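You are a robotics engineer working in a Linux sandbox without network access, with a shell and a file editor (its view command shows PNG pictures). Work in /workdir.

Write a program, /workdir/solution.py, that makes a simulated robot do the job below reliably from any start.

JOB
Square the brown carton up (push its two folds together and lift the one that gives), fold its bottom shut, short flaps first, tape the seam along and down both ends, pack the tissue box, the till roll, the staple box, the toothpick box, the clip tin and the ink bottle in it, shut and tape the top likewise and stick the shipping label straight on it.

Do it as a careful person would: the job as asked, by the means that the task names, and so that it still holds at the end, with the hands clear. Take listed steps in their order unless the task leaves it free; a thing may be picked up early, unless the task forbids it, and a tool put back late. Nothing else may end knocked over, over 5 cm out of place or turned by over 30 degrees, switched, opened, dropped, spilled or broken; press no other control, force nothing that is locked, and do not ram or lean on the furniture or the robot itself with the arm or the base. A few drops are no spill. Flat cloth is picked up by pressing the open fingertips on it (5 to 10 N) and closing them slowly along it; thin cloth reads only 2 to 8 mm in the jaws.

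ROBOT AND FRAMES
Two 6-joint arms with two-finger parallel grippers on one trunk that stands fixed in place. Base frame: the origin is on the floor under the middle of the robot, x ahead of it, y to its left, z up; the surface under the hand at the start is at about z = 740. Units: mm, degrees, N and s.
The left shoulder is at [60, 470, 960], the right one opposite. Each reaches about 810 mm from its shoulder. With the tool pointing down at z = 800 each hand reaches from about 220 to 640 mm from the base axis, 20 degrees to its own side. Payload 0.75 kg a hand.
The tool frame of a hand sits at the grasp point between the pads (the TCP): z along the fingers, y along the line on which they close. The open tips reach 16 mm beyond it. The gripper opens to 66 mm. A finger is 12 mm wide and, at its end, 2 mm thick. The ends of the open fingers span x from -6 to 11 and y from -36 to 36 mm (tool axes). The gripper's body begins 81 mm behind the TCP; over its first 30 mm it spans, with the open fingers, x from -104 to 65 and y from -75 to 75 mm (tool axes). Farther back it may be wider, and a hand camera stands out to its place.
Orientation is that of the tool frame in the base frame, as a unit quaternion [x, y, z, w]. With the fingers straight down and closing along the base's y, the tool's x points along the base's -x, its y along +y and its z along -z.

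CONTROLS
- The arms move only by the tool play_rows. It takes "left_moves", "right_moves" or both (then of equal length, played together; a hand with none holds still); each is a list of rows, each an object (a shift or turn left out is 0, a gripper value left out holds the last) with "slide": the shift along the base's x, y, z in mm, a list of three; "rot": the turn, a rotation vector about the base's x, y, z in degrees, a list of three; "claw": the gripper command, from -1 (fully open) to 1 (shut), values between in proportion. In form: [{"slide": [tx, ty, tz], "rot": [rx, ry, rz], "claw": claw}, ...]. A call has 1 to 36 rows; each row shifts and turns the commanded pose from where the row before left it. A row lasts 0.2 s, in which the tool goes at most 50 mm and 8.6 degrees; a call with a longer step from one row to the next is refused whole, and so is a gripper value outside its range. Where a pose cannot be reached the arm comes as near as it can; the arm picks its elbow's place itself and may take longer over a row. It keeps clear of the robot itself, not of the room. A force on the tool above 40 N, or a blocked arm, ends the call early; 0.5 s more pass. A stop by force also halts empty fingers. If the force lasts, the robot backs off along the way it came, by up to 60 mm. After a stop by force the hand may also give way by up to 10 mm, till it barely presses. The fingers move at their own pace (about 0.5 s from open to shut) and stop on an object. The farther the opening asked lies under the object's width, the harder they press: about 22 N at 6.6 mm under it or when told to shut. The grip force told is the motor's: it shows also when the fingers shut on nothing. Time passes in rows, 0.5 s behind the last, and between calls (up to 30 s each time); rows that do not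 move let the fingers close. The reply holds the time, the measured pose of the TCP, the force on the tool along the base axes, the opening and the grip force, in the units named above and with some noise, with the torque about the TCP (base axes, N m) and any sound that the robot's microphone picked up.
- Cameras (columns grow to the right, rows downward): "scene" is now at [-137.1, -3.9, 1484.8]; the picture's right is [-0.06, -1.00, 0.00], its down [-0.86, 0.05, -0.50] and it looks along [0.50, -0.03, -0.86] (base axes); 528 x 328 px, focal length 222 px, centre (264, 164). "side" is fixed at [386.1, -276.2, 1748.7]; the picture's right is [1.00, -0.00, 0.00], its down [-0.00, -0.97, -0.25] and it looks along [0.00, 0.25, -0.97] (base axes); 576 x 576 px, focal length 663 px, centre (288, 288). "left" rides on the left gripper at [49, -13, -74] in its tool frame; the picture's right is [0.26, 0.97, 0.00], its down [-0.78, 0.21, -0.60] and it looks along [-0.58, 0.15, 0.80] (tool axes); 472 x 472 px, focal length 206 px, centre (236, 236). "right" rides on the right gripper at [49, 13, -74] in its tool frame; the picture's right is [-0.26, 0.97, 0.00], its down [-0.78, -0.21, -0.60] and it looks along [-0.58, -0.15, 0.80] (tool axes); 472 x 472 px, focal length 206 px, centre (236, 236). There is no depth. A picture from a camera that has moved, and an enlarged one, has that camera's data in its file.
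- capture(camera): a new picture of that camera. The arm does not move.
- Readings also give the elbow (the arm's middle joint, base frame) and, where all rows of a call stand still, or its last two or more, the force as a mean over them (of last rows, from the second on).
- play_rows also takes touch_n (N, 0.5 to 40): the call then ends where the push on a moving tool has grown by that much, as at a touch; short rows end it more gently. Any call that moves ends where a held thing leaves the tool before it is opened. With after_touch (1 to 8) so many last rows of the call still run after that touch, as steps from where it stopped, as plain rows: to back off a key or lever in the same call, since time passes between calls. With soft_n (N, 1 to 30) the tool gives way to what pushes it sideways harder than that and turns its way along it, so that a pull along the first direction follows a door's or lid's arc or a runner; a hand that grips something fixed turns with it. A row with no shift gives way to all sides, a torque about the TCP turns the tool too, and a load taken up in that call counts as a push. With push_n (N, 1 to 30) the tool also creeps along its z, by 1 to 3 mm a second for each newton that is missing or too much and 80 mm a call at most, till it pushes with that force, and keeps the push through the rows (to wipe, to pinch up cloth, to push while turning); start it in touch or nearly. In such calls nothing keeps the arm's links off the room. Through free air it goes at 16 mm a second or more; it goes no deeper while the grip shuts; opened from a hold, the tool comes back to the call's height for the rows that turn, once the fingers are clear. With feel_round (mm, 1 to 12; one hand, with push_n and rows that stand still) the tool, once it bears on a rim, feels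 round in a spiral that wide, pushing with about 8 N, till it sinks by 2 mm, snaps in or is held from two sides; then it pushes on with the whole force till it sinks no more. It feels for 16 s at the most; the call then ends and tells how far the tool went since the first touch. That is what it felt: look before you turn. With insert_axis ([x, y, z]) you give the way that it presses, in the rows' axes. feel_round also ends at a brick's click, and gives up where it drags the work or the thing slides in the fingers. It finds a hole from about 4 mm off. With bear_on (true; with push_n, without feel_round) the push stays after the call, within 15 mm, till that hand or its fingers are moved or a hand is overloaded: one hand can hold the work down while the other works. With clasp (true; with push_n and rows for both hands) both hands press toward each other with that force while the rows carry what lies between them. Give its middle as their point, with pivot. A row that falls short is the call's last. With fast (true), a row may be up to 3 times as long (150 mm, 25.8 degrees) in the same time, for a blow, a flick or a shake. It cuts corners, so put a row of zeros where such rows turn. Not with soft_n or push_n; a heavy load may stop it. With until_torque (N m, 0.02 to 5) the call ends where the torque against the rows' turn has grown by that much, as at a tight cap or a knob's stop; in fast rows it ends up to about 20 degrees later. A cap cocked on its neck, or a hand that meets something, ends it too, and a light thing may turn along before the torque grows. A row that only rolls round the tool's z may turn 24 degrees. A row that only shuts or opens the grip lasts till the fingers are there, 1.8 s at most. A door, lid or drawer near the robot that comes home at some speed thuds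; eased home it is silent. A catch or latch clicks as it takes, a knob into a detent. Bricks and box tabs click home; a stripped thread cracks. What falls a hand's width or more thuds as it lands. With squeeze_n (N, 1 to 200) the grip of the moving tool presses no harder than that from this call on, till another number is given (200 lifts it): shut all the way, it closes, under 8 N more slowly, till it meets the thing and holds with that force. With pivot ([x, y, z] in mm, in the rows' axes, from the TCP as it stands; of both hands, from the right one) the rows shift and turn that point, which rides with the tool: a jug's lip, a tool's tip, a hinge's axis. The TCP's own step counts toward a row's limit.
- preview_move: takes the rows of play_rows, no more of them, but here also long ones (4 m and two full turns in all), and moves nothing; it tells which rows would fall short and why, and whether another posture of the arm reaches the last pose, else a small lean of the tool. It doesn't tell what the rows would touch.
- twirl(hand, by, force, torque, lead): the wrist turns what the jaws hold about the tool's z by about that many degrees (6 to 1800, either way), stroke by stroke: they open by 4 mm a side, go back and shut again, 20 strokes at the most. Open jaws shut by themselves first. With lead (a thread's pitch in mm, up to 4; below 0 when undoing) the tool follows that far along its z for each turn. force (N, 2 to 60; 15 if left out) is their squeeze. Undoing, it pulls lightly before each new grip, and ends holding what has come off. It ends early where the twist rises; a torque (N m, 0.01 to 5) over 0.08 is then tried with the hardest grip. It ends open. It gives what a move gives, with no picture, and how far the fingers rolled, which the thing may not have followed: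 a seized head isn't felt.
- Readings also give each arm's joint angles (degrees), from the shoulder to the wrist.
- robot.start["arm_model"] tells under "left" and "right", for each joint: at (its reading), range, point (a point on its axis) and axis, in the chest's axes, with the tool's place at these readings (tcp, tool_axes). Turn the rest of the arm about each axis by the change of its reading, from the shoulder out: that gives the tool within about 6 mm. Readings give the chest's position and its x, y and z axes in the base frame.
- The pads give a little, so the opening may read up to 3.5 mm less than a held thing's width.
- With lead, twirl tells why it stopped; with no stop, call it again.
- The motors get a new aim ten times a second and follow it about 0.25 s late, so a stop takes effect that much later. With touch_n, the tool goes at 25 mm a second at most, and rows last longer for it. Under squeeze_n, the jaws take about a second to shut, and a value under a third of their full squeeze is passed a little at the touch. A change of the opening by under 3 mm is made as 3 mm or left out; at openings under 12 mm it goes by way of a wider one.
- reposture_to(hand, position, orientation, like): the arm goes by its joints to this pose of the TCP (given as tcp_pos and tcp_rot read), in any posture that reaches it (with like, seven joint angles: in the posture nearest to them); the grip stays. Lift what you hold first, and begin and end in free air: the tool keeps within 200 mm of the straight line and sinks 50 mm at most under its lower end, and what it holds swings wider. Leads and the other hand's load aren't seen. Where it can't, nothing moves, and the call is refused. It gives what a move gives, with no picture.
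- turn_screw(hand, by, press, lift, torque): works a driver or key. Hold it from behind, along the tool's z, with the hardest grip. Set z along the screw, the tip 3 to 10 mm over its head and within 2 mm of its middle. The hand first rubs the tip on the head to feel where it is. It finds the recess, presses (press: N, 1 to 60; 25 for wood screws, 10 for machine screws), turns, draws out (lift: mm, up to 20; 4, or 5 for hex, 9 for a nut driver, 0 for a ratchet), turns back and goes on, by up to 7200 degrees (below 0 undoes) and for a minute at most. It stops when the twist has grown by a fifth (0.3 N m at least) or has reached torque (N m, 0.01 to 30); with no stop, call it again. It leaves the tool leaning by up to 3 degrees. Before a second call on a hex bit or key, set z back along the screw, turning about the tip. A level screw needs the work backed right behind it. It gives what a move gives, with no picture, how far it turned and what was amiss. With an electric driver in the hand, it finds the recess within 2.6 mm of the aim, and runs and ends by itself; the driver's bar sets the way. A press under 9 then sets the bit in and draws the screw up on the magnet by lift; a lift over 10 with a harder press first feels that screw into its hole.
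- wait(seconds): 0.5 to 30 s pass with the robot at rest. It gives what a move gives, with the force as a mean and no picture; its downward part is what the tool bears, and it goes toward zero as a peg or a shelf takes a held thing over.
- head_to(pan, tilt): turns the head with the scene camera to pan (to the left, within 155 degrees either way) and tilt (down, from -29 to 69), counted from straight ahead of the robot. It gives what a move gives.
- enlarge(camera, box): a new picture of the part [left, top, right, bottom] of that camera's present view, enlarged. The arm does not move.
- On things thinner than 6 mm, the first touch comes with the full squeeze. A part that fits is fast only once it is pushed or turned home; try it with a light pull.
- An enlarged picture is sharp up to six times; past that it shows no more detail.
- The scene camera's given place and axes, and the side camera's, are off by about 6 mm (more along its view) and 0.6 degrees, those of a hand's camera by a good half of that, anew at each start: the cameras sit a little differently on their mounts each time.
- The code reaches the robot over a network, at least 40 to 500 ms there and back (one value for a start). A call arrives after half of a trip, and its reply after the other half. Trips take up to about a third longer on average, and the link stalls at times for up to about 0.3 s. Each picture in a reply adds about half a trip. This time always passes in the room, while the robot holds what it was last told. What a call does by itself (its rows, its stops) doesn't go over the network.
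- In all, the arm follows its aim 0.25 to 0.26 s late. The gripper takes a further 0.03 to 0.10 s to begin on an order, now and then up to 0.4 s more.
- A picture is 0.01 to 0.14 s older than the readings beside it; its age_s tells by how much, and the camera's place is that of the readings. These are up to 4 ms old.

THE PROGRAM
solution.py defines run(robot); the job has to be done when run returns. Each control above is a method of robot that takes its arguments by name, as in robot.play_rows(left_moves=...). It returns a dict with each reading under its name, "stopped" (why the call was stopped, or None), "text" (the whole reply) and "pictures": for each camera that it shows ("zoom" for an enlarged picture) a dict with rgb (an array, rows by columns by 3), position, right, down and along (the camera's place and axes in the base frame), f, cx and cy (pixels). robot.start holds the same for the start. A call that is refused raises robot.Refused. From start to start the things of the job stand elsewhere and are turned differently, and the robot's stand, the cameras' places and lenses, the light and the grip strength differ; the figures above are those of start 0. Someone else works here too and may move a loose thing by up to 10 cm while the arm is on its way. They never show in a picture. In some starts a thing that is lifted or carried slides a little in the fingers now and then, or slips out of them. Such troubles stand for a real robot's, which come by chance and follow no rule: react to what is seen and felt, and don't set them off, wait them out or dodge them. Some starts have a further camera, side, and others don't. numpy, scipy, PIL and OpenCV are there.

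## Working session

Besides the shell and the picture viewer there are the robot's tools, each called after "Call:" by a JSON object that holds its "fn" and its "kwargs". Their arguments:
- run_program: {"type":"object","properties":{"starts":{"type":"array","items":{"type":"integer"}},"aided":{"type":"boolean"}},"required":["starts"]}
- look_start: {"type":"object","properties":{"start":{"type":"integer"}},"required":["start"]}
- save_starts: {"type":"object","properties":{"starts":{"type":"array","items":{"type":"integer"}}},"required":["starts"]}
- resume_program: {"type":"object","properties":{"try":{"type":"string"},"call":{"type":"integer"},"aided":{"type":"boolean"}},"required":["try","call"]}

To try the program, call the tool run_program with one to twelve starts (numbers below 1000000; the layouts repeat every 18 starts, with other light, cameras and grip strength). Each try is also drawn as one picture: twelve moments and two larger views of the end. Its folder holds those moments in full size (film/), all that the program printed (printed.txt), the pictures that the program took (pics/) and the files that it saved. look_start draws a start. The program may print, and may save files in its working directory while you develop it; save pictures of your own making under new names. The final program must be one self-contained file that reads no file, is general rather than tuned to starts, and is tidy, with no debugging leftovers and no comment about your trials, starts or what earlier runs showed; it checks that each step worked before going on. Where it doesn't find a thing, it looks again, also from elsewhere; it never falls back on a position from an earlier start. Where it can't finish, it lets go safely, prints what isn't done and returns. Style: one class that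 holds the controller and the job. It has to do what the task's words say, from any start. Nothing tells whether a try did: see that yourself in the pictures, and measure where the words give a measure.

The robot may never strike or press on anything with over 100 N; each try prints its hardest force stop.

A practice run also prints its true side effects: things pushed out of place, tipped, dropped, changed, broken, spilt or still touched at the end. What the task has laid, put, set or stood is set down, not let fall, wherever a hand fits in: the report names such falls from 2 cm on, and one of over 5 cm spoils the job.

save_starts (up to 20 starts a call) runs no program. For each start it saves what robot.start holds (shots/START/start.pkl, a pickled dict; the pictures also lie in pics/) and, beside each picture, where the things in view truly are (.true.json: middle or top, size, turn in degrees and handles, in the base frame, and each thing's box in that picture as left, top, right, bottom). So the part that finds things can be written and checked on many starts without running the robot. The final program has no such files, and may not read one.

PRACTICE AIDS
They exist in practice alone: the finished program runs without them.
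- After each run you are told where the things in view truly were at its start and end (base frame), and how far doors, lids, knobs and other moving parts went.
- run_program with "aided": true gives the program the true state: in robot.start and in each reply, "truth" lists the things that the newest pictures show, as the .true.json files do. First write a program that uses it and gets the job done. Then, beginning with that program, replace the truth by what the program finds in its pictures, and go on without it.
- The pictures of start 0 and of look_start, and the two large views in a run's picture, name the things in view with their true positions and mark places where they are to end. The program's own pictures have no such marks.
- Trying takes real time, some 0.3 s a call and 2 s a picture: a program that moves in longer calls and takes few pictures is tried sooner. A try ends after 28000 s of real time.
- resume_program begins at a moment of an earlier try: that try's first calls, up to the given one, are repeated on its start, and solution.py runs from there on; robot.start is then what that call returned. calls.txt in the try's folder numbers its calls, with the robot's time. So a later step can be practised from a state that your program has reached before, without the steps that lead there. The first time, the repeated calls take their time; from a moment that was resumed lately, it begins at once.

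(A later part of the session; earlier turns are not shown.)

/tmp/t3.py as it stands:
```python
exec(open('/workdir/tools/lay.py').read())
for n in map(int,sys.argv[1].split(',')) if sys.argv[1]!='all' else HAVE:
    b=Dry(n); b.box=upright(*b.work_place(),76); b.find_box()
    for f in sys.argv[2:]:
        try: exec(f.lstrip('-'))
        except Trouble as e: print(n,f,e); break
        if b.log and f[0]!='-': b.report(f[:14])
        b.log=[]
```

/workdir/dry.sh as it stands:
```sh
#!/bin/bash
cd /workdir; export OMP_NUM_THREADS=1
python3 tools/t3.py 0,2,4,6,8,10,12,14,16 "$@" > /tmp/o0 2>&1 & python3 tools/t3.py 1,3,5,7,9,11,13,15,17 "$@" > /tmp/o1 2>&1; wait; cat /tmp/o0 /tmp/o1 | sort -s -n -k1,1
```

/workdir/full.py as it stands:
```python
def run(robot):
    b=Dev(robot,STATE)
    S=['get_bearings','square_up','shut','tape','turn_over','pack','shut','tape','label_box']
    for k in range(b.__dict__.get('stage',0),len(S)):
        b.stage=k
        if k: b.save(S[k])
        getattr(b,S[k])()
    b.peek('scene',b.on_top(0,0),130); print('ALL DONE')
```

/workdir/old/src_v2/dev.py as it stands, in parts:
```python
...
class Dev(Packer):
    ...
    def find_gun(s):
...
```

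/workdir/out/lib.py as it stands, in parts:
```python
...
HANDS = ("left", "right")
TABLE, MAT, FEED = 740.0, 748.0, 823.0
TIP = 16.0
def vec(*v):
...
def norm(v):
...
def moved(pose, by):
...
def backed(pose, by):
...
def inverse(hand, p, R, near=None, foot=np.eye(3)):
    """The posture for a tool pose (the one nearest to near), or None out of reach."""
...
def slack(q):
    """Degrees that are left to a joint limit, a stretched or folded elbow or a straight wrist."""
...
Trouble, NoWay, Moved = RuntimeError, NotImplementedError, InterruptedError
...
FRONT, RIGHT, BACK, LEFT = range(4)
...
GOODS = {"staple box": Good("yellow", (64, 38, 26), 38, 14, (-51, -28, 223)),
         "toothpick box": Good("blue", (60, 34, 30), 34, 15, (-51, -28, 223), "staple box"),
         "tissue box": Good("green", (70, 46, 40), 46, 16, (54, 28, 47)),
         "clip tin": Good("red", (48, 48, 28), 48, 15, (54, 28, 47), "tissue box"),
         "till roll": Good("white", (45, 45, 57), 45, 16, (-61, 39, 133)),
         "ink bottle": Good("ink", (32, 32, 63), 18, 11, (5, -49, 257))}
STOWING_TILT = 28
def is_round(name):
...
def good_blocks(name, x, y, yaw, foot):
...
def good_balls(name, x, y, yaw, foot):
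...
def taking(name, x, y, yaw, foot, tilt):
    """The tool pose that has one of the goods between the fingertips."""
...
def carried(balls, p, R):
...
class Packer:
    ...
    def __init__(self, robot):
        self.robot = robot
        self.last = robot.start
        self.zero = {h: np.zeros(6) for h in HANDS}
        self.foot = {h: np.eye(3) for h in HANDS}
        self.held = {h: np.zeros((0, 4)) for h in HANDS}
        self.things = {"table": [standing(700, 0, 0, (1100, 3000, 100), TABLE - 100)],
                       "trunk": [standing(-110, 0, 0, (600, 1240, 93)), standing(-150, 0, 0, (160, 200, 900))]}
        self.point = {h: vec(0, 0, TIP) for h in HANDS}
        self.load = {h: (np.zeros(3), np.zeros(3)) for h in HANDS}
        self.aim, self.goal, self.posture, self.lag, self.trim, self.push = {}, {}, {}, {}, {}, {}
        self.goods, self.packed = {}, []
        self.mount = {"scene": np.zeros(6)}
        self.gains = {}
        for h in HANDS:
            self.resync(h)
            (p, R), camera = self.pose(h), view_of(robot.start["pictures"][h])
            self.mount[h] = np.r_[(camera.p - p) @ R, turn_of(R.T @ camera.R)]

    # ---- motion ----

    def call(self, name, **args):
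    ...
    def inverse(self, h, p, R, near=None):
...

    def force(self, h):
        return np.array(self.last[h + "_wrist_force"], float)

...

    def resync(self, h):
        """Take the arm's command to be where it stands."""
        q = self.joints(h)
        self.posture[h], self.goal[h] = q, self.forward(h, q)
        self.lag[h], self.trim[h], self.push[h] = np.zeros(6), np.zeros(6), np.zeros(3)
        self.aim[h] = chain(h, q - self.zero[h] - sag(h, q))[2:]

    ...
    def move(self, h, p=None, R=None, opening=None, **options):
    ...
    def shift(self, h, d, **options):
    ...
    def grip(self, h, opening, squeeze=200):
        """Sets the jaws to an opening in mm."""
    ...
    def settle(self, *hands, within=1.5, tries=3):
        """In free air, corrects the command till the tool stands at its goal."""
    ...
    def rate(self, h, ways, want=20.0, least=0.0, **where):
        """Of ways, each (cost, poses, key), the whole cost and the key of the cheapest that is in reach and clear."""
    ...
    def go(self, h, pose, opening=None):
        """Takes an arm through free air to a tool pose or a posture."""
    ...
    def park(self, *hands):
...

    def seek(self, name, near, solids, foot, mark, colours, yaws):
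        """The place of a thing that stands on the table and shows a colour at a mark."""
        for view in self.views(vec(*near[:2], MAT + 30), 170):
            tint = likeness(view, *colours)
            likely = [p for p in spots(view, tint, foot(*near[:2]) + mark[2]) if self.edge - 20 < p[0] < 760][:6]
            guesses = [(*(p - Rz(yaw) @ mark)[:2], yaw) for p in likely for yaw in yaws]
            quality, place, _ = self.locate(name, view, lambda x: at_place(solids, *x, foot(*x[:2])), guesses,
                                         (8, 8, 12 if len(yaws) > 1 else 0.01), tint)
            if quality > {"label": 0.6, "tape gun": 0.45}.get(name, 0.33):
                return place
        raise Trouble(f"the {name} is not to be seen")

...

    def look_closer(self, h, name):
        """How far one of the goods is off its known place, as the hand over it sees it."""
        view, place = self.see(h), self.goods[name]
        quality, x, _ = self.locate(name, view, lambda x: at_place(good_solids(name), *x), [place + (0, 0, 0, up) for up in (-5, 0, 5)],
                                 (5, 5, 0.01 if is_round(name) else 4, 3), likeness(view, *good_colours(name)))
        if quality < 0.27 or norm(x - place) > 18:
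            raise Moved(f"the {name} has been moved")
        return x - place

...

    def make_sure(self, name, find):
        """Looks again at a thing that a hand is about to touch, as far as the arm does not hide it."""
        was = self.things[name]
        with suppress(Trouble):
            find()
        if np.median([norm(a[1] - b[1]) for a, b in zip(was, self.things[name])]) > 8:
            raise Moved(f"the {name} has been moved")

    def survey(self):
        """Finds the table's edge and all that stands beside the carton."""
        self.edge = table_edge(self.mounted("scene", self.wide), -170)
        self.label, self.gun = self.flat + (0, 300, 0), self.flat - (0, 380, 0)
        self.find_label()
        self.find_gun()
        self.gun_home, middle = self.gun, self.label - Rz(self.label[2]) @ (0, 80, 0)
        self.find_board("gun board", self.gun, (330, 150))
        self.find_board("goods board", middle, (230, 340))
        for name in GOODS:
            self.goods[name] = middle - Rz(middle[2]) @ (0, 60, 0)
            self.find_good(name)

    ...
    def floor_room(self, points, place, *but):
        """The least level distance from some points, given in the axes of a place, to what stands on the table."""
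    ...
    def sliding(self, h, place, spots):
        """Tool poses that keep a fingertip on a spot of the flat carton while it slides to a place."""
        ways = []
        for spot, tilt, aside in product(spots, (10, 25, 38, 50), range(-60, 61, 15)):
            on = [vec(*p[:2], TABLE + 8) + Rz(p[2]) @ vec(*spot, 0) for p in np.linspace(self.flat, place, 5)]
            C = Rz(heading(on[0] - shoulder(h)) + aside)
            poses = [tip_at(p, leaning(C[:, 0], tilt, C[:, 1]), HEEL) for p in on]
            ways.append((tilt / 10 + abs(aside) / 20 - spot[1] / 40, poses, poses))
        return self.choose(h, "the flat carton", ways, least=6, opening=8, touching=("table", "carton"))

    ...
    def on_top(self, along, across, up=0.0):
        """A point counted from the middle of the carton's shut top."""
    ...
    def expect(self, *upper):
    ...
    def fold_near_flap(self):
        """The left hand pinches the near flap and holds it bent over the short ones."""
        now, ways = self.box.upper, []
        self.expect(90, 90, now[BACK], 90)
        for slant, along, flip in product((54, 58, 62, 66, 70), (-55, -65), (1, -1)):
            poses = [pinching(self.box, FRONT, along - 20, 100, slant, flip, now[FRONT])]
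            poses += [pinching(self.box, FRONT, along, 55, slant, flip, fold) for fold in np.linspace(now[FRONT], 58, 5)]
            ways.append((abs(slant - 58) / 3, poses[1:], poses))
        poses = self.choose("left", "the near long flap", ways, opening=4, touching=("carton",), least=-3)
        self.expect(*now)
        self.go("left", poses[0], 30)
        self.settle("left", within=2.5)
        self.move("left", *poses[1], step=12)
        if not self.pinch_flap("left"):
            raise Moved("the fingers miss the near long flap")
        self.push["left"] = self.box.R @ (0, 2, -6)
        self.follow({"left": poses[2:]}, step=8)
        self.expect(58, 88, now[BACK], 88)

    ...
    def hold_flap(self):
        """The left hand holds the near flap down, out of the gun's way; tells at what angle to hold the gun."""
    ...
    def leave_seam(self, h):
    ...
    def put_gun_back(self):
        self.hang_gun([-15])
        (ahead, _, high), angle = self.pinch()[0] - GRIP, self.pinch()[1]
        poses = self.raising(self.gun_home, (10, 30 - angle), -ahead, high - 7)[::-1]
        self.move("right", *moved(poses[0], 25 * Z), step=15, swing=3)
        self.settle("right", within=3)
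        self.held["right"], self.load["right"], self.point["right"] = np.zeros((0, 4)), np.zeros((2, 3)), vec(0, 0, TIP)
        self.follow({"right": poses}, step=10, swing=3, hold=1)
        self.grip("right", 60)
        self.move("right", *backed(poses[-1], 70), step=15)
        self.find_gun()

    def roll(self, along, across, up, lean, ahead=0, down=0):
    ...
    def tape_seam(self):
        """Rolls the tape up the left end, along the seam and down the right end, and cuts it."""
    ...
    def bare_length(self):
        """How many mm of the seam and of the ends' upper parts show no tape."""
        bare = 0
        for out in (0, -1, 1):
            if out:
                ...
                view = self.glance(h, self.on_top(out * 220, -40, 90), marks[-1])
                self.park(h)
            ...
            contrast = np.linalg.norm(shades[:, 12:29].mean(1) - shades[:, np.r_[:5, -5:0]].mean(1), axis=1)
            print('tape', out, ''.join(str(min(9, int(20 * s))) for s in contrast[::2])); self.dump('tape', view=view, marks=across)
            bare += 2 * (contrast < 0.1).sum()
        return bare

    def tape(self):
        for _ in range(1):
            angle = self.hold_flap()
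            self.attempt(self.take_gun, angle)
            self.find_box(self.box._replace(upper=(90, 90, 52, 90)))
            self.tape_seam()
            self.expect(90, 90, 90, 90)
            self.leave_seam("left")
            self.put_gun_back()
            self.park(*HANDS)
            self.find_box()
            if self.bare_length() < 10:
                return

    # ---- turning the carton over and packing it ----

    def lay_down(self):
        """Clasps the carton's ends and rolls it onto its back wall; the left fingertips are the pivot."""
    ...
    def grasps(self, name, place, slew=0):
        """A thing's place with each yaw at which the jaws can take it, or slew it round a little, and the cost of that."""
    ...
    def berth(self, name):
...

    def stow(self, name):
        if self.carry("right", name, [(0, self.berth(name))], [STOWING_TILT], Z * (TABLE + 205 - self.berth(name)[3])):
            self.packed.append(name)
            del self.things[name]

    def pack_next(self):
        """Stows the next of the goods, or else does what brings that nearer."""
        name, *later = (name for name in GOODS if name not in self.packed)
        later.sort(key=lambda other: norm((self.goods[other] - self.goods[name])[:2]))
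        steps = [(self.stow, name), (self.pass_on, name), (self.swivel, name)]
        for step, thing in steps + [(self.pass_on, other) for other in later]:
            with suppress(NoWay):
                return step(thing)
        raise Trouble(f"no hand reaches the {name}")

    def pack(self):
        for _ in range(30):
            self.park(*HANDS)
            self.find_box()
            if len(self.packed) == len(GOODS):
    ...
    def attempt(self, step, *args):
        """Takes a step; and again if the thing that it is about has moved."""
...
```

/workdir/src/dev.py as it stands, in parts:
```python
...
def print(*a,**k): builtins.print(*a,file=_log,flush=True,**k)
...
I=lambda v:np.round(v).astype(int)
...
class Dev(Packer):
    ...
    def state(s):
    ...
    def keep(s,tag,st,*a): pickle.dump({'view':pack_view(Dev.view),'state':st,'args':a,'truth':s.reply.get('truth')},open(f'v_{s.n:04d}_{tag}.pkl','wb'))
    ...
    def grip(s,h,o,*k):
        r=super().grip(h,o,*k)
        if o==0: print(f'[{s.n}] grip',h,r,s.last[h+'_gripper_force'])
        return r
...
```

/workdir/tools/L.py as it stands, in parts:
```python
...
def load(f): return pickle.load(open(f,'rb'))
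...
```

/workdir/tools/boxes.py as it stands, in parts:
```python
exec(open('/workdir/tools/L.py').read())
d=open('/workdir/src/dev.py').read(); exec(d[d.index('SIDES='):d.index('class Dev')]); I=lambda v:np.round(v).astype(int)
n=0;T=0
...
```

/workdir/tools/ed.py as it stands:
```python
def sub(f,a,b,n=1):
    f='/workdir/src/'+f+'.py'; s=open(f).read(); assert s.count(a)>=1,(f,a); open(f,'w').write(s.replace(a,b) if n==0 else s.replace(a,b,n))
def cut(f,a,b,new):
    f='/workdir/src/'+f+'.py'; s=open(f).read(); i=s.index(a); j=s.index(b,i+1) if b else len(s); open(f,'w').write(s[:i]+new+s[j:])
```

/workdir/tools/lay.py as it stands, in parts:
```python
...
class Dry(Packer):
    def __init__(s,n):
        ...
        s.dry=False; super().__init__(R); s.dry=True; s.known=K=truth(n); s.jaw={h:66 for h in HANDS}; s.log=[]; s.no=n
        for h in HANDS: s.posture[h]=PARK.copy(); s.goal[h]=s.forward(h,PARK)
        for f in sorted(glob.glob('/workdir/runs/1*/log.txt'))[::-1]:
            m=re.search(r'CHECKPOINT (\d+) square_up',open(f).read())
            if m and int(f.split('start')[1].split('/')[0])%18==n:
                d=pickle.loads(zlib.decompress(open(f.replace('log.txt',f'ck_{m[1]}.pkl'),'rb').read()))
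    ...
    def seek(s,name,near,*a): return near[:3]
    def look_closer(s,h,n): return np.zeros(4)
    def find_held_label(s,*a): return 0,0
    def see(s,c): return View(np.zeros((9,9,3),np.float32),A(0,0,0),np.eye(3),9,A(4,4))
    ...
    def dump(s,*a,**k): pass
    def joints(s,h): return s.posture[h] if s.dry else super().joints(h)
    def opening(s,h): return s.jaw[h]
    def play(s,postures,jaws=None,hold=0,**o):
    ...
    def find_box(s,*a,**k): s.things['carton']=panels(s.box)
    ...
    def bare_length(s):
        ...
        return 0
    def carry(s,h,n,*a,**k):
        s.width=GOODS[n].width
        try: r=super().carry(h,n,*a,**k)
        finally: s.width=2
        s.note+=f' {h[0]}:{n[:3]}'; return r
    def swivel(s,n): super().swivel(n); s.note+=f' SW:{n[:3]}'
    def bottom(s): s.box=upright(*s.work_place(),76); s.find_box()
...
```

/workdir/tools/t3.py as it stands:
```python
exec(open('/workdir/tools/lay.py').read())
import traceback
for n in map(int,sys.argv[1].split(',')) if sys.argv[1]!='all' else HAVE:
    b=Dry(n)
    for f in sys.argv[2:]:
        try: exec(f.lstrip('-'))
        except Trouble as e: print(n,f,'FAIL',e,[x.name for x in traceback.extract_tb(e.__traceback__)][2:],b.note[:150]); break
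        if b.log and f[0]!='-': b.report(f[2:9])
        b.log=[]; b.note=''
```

```bash
cd /workdir && python3 - <<'E'
exec(open('/workdir/tools/ed.py').read())
# slips
sub('3_motion','''                    self.resync(h)
                return reply["stopped"]
''','''                    self.resync(h)
                    if len(self.held[h]) and "left the tool" in reply["stopped"]:
                        self.unload(h)
                        raise Moved(f"a thing has slipped out of the {h} hand")
                return reply["stopped"]
''')
sub('3_motion','''        self.held = {h: np.zeros((0, 4)) for h in HANDS}
''','')
sub('3_motion','''        self.point = {h: vec(0, 0, TIP) for h in HANDS}
        self.load = {h: (np.zeros(3), np.zeros(3)) for h in HANDS}
''','''        self.held, self.load, self.point = {}, {}, {}
''')
sub('3_motion','''        for h in HANDS:
            self.resync(h)
            (p, R), camera''','''        for h in HANDS:
            self.unload(h)
            self.resync(h)
            (p, R), camera''')
sub('3_motion','''    def resync(self, h):''','''    def unload(self, h):
        """Takes the hand to be empty."""
        self.held[h], self.load[h], self.point[h] = np.zeros((0, 4)), np.zeros((2, 3)), vec(0, 0, TIP)

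    def resync(self, h):''')
cut('3_motion','    def force(self, h):','    def opening(','')
sub('7_tape','''        self.held["right"], self.load["right"], self.point["right"] = np.zeros((0, 4)), np.zeros((2, 3)), vec(0, 0, TIP)
''','''        self.unload("right")
''')
cut('8_pack','    def carry(','    def swivel(','''    def plan_carry(self, h, name, ends, tilts, rise, slew):
        """The places at which a hand takes and leaves one of the goods, and its tilt; the ends are (cost, place)."""
        shape, ways, width = self.things.pop(name), [], GOODS[name].width
        where = dict(want=14, least=3, touching=("table", "goods board"))
        for tilt in tilts:
            takes = [(cost, [take, moved(take, 85 * Z)], place)
                     for cost, place in self.grasps(name, self.goods[name], slew) for take in [taking(name, *place, tilt)]]
            a, start = self.rate(h, takes, opening=min(66, width + 26), **where)
            puts = [(cost, [moved(put, rise), put], place) for cost, place in ends if a < np.inf for put in [taking(name, *place, tilt)]]
            b, end = self.rate(h, puts, opening=width + 9, **where)
            ways.append((a + b + abs(tilt) / 5, start, end, tilt))
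        self.things[name] = shape
        cost, *way = min(ways, key=first)
        if cost == np.inf:
            raise NoWay(f"the {h} hand finds no way to carry the {name}")
        return way

    def take(self, h, name, place, tilt):
        take, jaws = taking(name, *place, tilt), min(66, GOODS[name].width + 26)
        self.go(h, moved(take, 60 * Z), jaws)
        self.move(h, *moved(take, 40 * Z), step=15)
        place = place + self.look_closer(h, name, self.goods[name])
        take = taking(name, *place, tilt)
        self.move(h, *moved(take, 24 * Z), step=15)
        self.settle(h)
        self.move(h, *take, step=9)
        self.settle(h, within=2.5)
        if abs(self.grip(h, 0, 10) + 1 - GOODS[name].width) > 5:
            self.grip(h, jaws)
            self.shift(h, 60 * Z, step=15)
            raise Moved(f"the fingers miss the {name}")
        del self.things[name]
        self.held[h] = carried(good_balls(name, *place), -take[0] @ take[1], take[1].T)
        self.move(h, *moved(take, 85 * Z), step=15)

    def carry(self, h, name, ends, tilts=(-25, -12, 0, 15, 30, 40, 48), rise=70 * Z):
        """Takes one of the goods to the best of some places."""
        start, end, tilt = self.plan_carry(h, name, ends, tilts, rise, 0.7 * (66 - GOODS[name].width) * (len(tilts) > 1))
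        put = taking(name, *end, tilt)
        self.take(h, name, start, tilt)
        self.go(h, moved(put, rise))
        self.settle(h, within=3)
        self.peek_held(h, name, end + (*rise, 0)[:2] + (0, 0) if 0 else end + (0, 0, 0, rise[2]))
        self.move(h, *moved(put, 22 * Z), step=15)
        self.settle(h)
        self.move(h, *put, step=6)
        self.unload(h)
        arrived = self.opening(h) > GOODS[name].width - 8
        self.grip(h, GOODS[name].width + 9)
        self.shift(h, rise, step=15)
        if not arrived:
            raise Moved(f"the {name} has slipped out of the hand")
        self.goods[name], self.things[name] = end, good_blocks(name, *end)

    def pass_on(self, h, name):
        """Sets one of the goods down beside the carton, as the right hand can take it."""
        spots = []
        for along, across in product(range(-170, -261, -15), range(-150, 61, 30)):
            x, y, _ = self.on_top(along, across)
            if x > self.edge + 60 and self.floor_room([(0, 0)], (x, y, 0), name) > GOODS[name].size[0] / 2 + 15:
                for yaw in range(0, 360, 20):
                    qs = [self.inverse("right", *taking(name, x, y, yaw, TABLE + up, STOWING_TILT)) for up in (0, 85)]
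                    if min(map(slack, qs)) > 4:
                        room = self.room("right", qs, 66, ("table", name)).min()
                        spots.append((max(0, 25 - room) ** 2 / 5 + max(0, 20 - slack(qs[0])), vec(x, y, yaw, TABLE)))
        if is_round(name):
            spots = {tuple(spot[:2]): (cost, spot) for cost, spot in sorted(spots, key=lambda c: -c[0])}.values()
        self.carry(h, name, [(cost, end) for cost, spot in spots if cost < 80 for _, end in self.grasps(name, spot)])

    def set_aside(self, name, wanted):
        """The left hand takes one of the goods away from another, to the free part of the table."""
        spots = [vec(x, y, yaw, TABLE) for x, y in product(self.edge + np.arange(140, 300, 30), range(330, 481, 30))
                 if self.floor_room([(0, 0)], (x, y, 0), name) > 60 and self.between(wanted, (x, y)) > 230 for yaw in (-30, 0, 30)]
        self.carry("left", name, [(0, end) for spot in spots for _, end in self.grasps(name, spot)])

    def between(self, name, place):
        return norm(self.goods[name][:2] - place[:2])

''')
sub('8_pack','end + (*rise, 0)[:2] + (0, 0) if 0 else end + (0, 0, 0, rise[2])','end + (0, 0, 0, rise[2])')
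cut('8_pack','    def stow(','    def pack(','''    def stow(self, name):
        self.carry("right", name, [(0, self.berth(name))], [STOWING_TILT], Z * (TABLE + 205 - self.berth(name)[3]))
        self.packed.append(name)
        del self.things[name]

    def peek_held(self, h, name, place):
        pass

    def pack_next(self):
        """Stows the next of the goods, or else does what brings that nearer."""
        name, *later = (name for name in GOODS if name not in self.packed)
        around = sorted((self.between(name, self.goods[other]), other) for other in later)
        steps = [(self.stow, name), (self.pass_on, "left", name), (self.pass_on, "right", name), (self.swivel, name)]
        for step, *args in steps + [(self.set_aside, other, name) for gap, other in around if gap < 210]:
            with suppress(NoWay):
                return step(*args)
        raise Trouble(f"no hand reaches the {name}")

''')
sub('4_look','''    def look_closer(self, h, name):
        """How far one of the goods is off its known place, as the hand over it sees it."""
        view, place = self.see(h), self.goods[name]
''','''    def look_closer(self, h, name, place):
        """How far one of the goods is off a place, as the hand over it sees it."""
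        view = self.see(h)
''')
cut('dev','    def look_closer(','    def make_sure','''    def look_closer(s,h,name,p):
        st=s.state()
        try: d=super().look_closer(h,name,p); q=s.qs(); (norm(d)>7 or s.qq<.4 or len(s.held[h])) and print(f'[{s.n}]','held' if len(s.held[h]) else 'closer',h[0],name[:4],I(d),q); return d
        except Moved: print(f'[{s.n}] closer',h,name,'MOVED',s.qs()); raise
        finally: s.keep('closer',st,h,name,p)
    def peek_held(s,*a):
        with suppress(Moved): s.look_closer(*a)
''')
sub('dev',"        if o==0: print(f'[{s.n}] grip'","        if o==0 and k!=(10,): print(f'[{s.n}] grip'")
E
sed -i 's/def look_closer(s,h,n)/def look_closer(s,*a)/; s/r=super().carry(h,n,\*a,\*\*k)/r=super().carry(h,n,*a,**k); y=s.goods[n][1]/; s/s.note+=f. {h\[0\]}:{n\[:3\]}.; return r/s.note+=f" {h[0] if y<300 else chr(65)}:{n[:3]}"; return r/' tools/lay.py
time ./dry.sh -'b.packing()' 'b.pack()'
```

```text
0 pack() | l sl 14 cl 12 goods b | r sl 6 cl 12 goods b arms 327  r:sta l:too r:too l:tis r:tis r:cli l:til r:til l:ink r:ink
1 pack() | l sl 18 cl 12 goods b | r sl 5 cl 12 goods b arms 330  l:sta r:sta r:too l:tis r:tis l:cli r:cli r:til l:ink r:ink
2 pack() | l sl 20 cl 12 goods b | r sl 10 cl 12 goods b arms 322  l:sta r:sta r:too l:tis r:tis r:cli r:til r:ink
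3 pack() | l sl 23 cl 12 goods b | r sl 12 cl 28 goods b arms 368  l:sta r:sta l:too r:too l:tis r:tis l:cli r:cli l:til r:til l:ink r:ink
4 pack() | l sl 14 cl 12 goods b | r sl 5 cl 12 goods b arms 355  r:sta l:too r:too l:tis r:tis l:cli r:cli l:til r:til l:ink r:ink
5 pack() | l sl 3 cl 12 goods b | r sl 12 cl 35 trunk arms 318  l:sta r:sta l:too r:too l:tis r:tis l:cli r:cli l:til r:til l:ink r:ink
6 pack() | l sl 14 cl 12 goods b | r sl 9 cl 12 goods b arms 306  l:sta r:sta r:too l:tis r:tis r:cli r:til l:ink r:ink
7 pack() | l sl 5 cl 12 goods b | r sl 9 cl 12 goods b arms 344  r:sta l:too r:too l:tis r:tis r:cli l:til r:til l:ink r:ink
8 pack() | l sl 15 cl 12 goods b | r sl 13 cl 60 trunk arms 384  l:sta r:sta l:too r:too l:tis r:tis l:cli r:cli l:til r:til l:ink r:ink
9 pack() | l sl 7 cl 11 label | r sl 14 cl 50 goods b arms 400  l:sta r:sta l:too r:too l:tis r:tis l:cli r:cli l:til r:til l:ink r:ink
10 pack() | l sl 16 cl 12 goods b | r sl 5 cl 12 goods b arms 315  l:sta r:sta r:too l:tis r:tis r:cli r:til l:ink r:ink
11 pack() | l sl 2 cl 5 label | r sl 13 cl 44 goods b arms 350  A:cli A:tis l:sta r:sta l:too r:too l:tis r:tis l:cli r:cli l:til r:til l:ink r:ink
12 pack() | l sl 18 cl 12 goods b | r sl 13 cl 12 goods b arms 345  l:sta r:sta r:too l:tis r:tis r:cli r:til l:ink r:ink
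13 pack() | l sl 4 cl 12 goods b | r sl 12 cl 63 trunk arms 360  A:cli SW:sta l:sta r:sta l:too r:too A:ink A:til SW:tis l:tis r:tis l:cli r:cli l:til r:til l:ink r:ink
14 pack() | l sl 22 cl 12 goods b | r sl 10 cl 12 goods b arms 359  l:sta r:sta r:too l:tis r:tis l:cli r:cli l:til r:til l:ink r:ink
15 pack() | l sl 20 cl 12 goods b | r sl 14 cl 58 goods b arms 391  l:sta r:sta l:too r:too l:tis r:tis l:cli r:cli l:til r:til l:ink r:ink
16 pack() | l sl 11 cl 12 goods b | r sl 13 cl 19 label arms 355  l:sta r:sta l:too r:too l:tis r:tis l:cli r:cli l:til r:til l:ink r:ink
17 pack() | l sl 13 cl 12 goods b | r sl 10 cl 12 goods b arms 306  l:sta r:sta r:too l:tis r:tis r:cli r:til l:ink r:ink
real	2m1.311s
user	3m35.751s
sys	0m2.204s
```

```bash
cd /workdir && python3 - <<'E'
exec(open('/workdir/tools/ed.py').read())
sub('4_look','''    def seek(self, name, near, solids, foot, mark, colours, yaws):
        """The place of a thing that stands on the table and shows a colour at a mark."""
''','''    def seek(self, name, near, *looks):
        """The place of a thing; where that is not near its known one, a second look is aimed at it."""
        place = self.search(name, near, *looks)
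        return place if norm(place[:2] - near[:2]) < 50 else self.search(name, place, *looks)

    def search(self, name, near, solids, foot, mark, colours, yaws):
        """The place of a thing that stands on the table and shows a colour at a mark."""
''')
cut('7_tape','    def tape(self):',None,'''    def tape(self):
        for _ in range(4):
            with suppress(Moved):
                self.attempt(self.take_gun, self.hold_flap())
                self.find_box(self.box._replace(upper=(90, 90, 52, 90)))
                self.tape_seam()
                self.expect(90, 90, 90, 90)
                self.leave_seam("left")
                self.put_gun_back()
            self.leave_seam("left")
            self.park(*HANDS)
            self.find_gun()
            self.find_box(self.box._replace(upper=(50, 90, 50, 90)))
            if self.box.upper[BACK] > 75 and self.bare_length() < 10:
                return
        raise Trouble("the tape does not stay on the seam")
''')
sub('7_tape','''        self.move("right", *backed(poses[-1], 70), step=15)
        self.find_gun()
''','''        self.move("right", *backed(poses[-1], 70), step=15)
''')
sub('7_tape','''        ways = []
        for tilts in product((0, 10, 20), (15, 30)):''','''        if "tape gun" not in self.things:
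            self.park("right")
        self.find_gun()
        ways = []
        for tilts in product((0, 10, 20), (15, 30)):''')
sub('7_tape','''            self.find_gun()
            raise Moved("the fingers miss''','''            raise Moved("the fingers miss''')
sub('8_pack','''        if not arrived:
''','''        if name in self.goods and end[3] != TABLE:
            self.peek_held(h, name, end)
        if not arrived:
''')
sub('7_tape',"""            print('tape', out, ''.join(str(min(9, int(20 * s))) for s in contrast[::2])); self.dump('tape', view=view, marks=across)
""","""            self.note_tape(out, contrast, view, across)
""")
open('/workdir/src/dev.py','a').write('''
def note_tape(s,out,contrast,view,across):
    s.digits=(s.digits if out else 'tape')+' '+''.join(str(min(9,int(20*c))) for c in contrast[::2 if out else 5]); s.dump('tape',view=view,marks=across)
    if out==1: print(f'[{s.n}]',s.digits)
Dev.note_tape=note_tape
''')
E
echo "Dry.note_tape=lambda *a:0" >> tools/lay.py
python3 tools/t3.py 6 'b.square_up()' 'b.shut()' 'b.tape()' 'b.turn_over()' 'b.pack()' 'b.shut()' 'b.tape()' 'b.label_box()' & python3 tools/t3.py 14 'b.square_up()' 'b.shut()' 'b.tape()' 'b.turn_over()' ; wait; python3 - <<'E'
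import pickle
d=pickle.load(open('/workdir/shots/0/start.pkl','rb')); print(d['text'][:900])
E
grep -h TEXT runs/11[12]*/log.txt | head -3; ./b.sh full.py
```

```text
14 square_ | l sl 14 cl 21 goods b | r sl 19 cl 20 gun boa arms 31  slide[18  2 25]
14 shut() | l sl 21 cl 123 sheet | r sl 23 cl 134 sheet arms 19 
14 tape() | l sl 14 cl 93 trunk | r sl 17 cl -32 gun boa arms 11 
14 turn_ov | l sl 15 cl 51 trunk | r sl 16 cl 39 sheet arms 221 
6 square_ | l sl 13 cl 16 trunk | r sl 5 cl 15 sheet arms 62  slide[-59  -8  33]
6 shut() | l sl 21 cl 131 trunk | r sl 35 cl 139 sheet arms 19 
6 tape() | l sl 14 cl 93 trunk | r sl 17 cl -32 gun boa arms 11 
6 turn_ov | l sl 15 cl 51 trunk | r sl 16 cl 49 trunk arms 221 
6 pack() | l sl 14 cl 12 goods b | r sl 9 cl 12 goods b arms 306  l:sta r:sta r:too l:tis r:tis r:cli r:til l:ink r:ink
6 shut() | l sl 11 cl 30 trunk | r sl 37 cl 113 sheet arms 22 
6 tape() | l sl 13 cl 32 trunk | r sl 17 cl -32 gun boa arms 11 
6 label_b | l sl 24 cl 26 label | r sl 37 cl 116 trunk arms 44  skew -10 dir -75 v -40
clock: 0.0
left_tcp_pos: [368.9, 196.7, 996.0]
left_tcp_rot: [0.001, 1.0, 0.007, -0.009]
left_wrist_force: [-0.4, -0.3, -0.5]
left_ft_torque: [-0.02, -0.01, -0.01]
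left_opening: 65.9
left_gripper_force: 0.1
left_joint angles: [41.5, 12.0, 0.0, 86.8, 0.0, 82.6, 41.3]
left_elbow: [149.9, 390.0, 1241.0]
right_tcp_pos: [271.8, -97.0, 1082.7]
right_tcp_rot: [-0.004, 1.0, -0.008, -0.006]
right_wrist_force: [-0.4, -0.1, -0.4]
right_ft_torque: [0.0, -0.01, 0.02]
right_opening: 65.9
right_gripper_force: 0.1
right_joint angles: [60.4, 15.4, 0.0, 65.2, 0.1, 100.6, 59.8]
right_elbow: [127.9, -351.1, 1233.1]
chest position: [0.1, -0.0, 959.9]
chest axes: [[1.0, -0.0001, 0.0], [0.0001, 1.0, 0.0], [0.0, 0.0, 1.0]]
head pan, tilt: [-3.2, 59.7]
```

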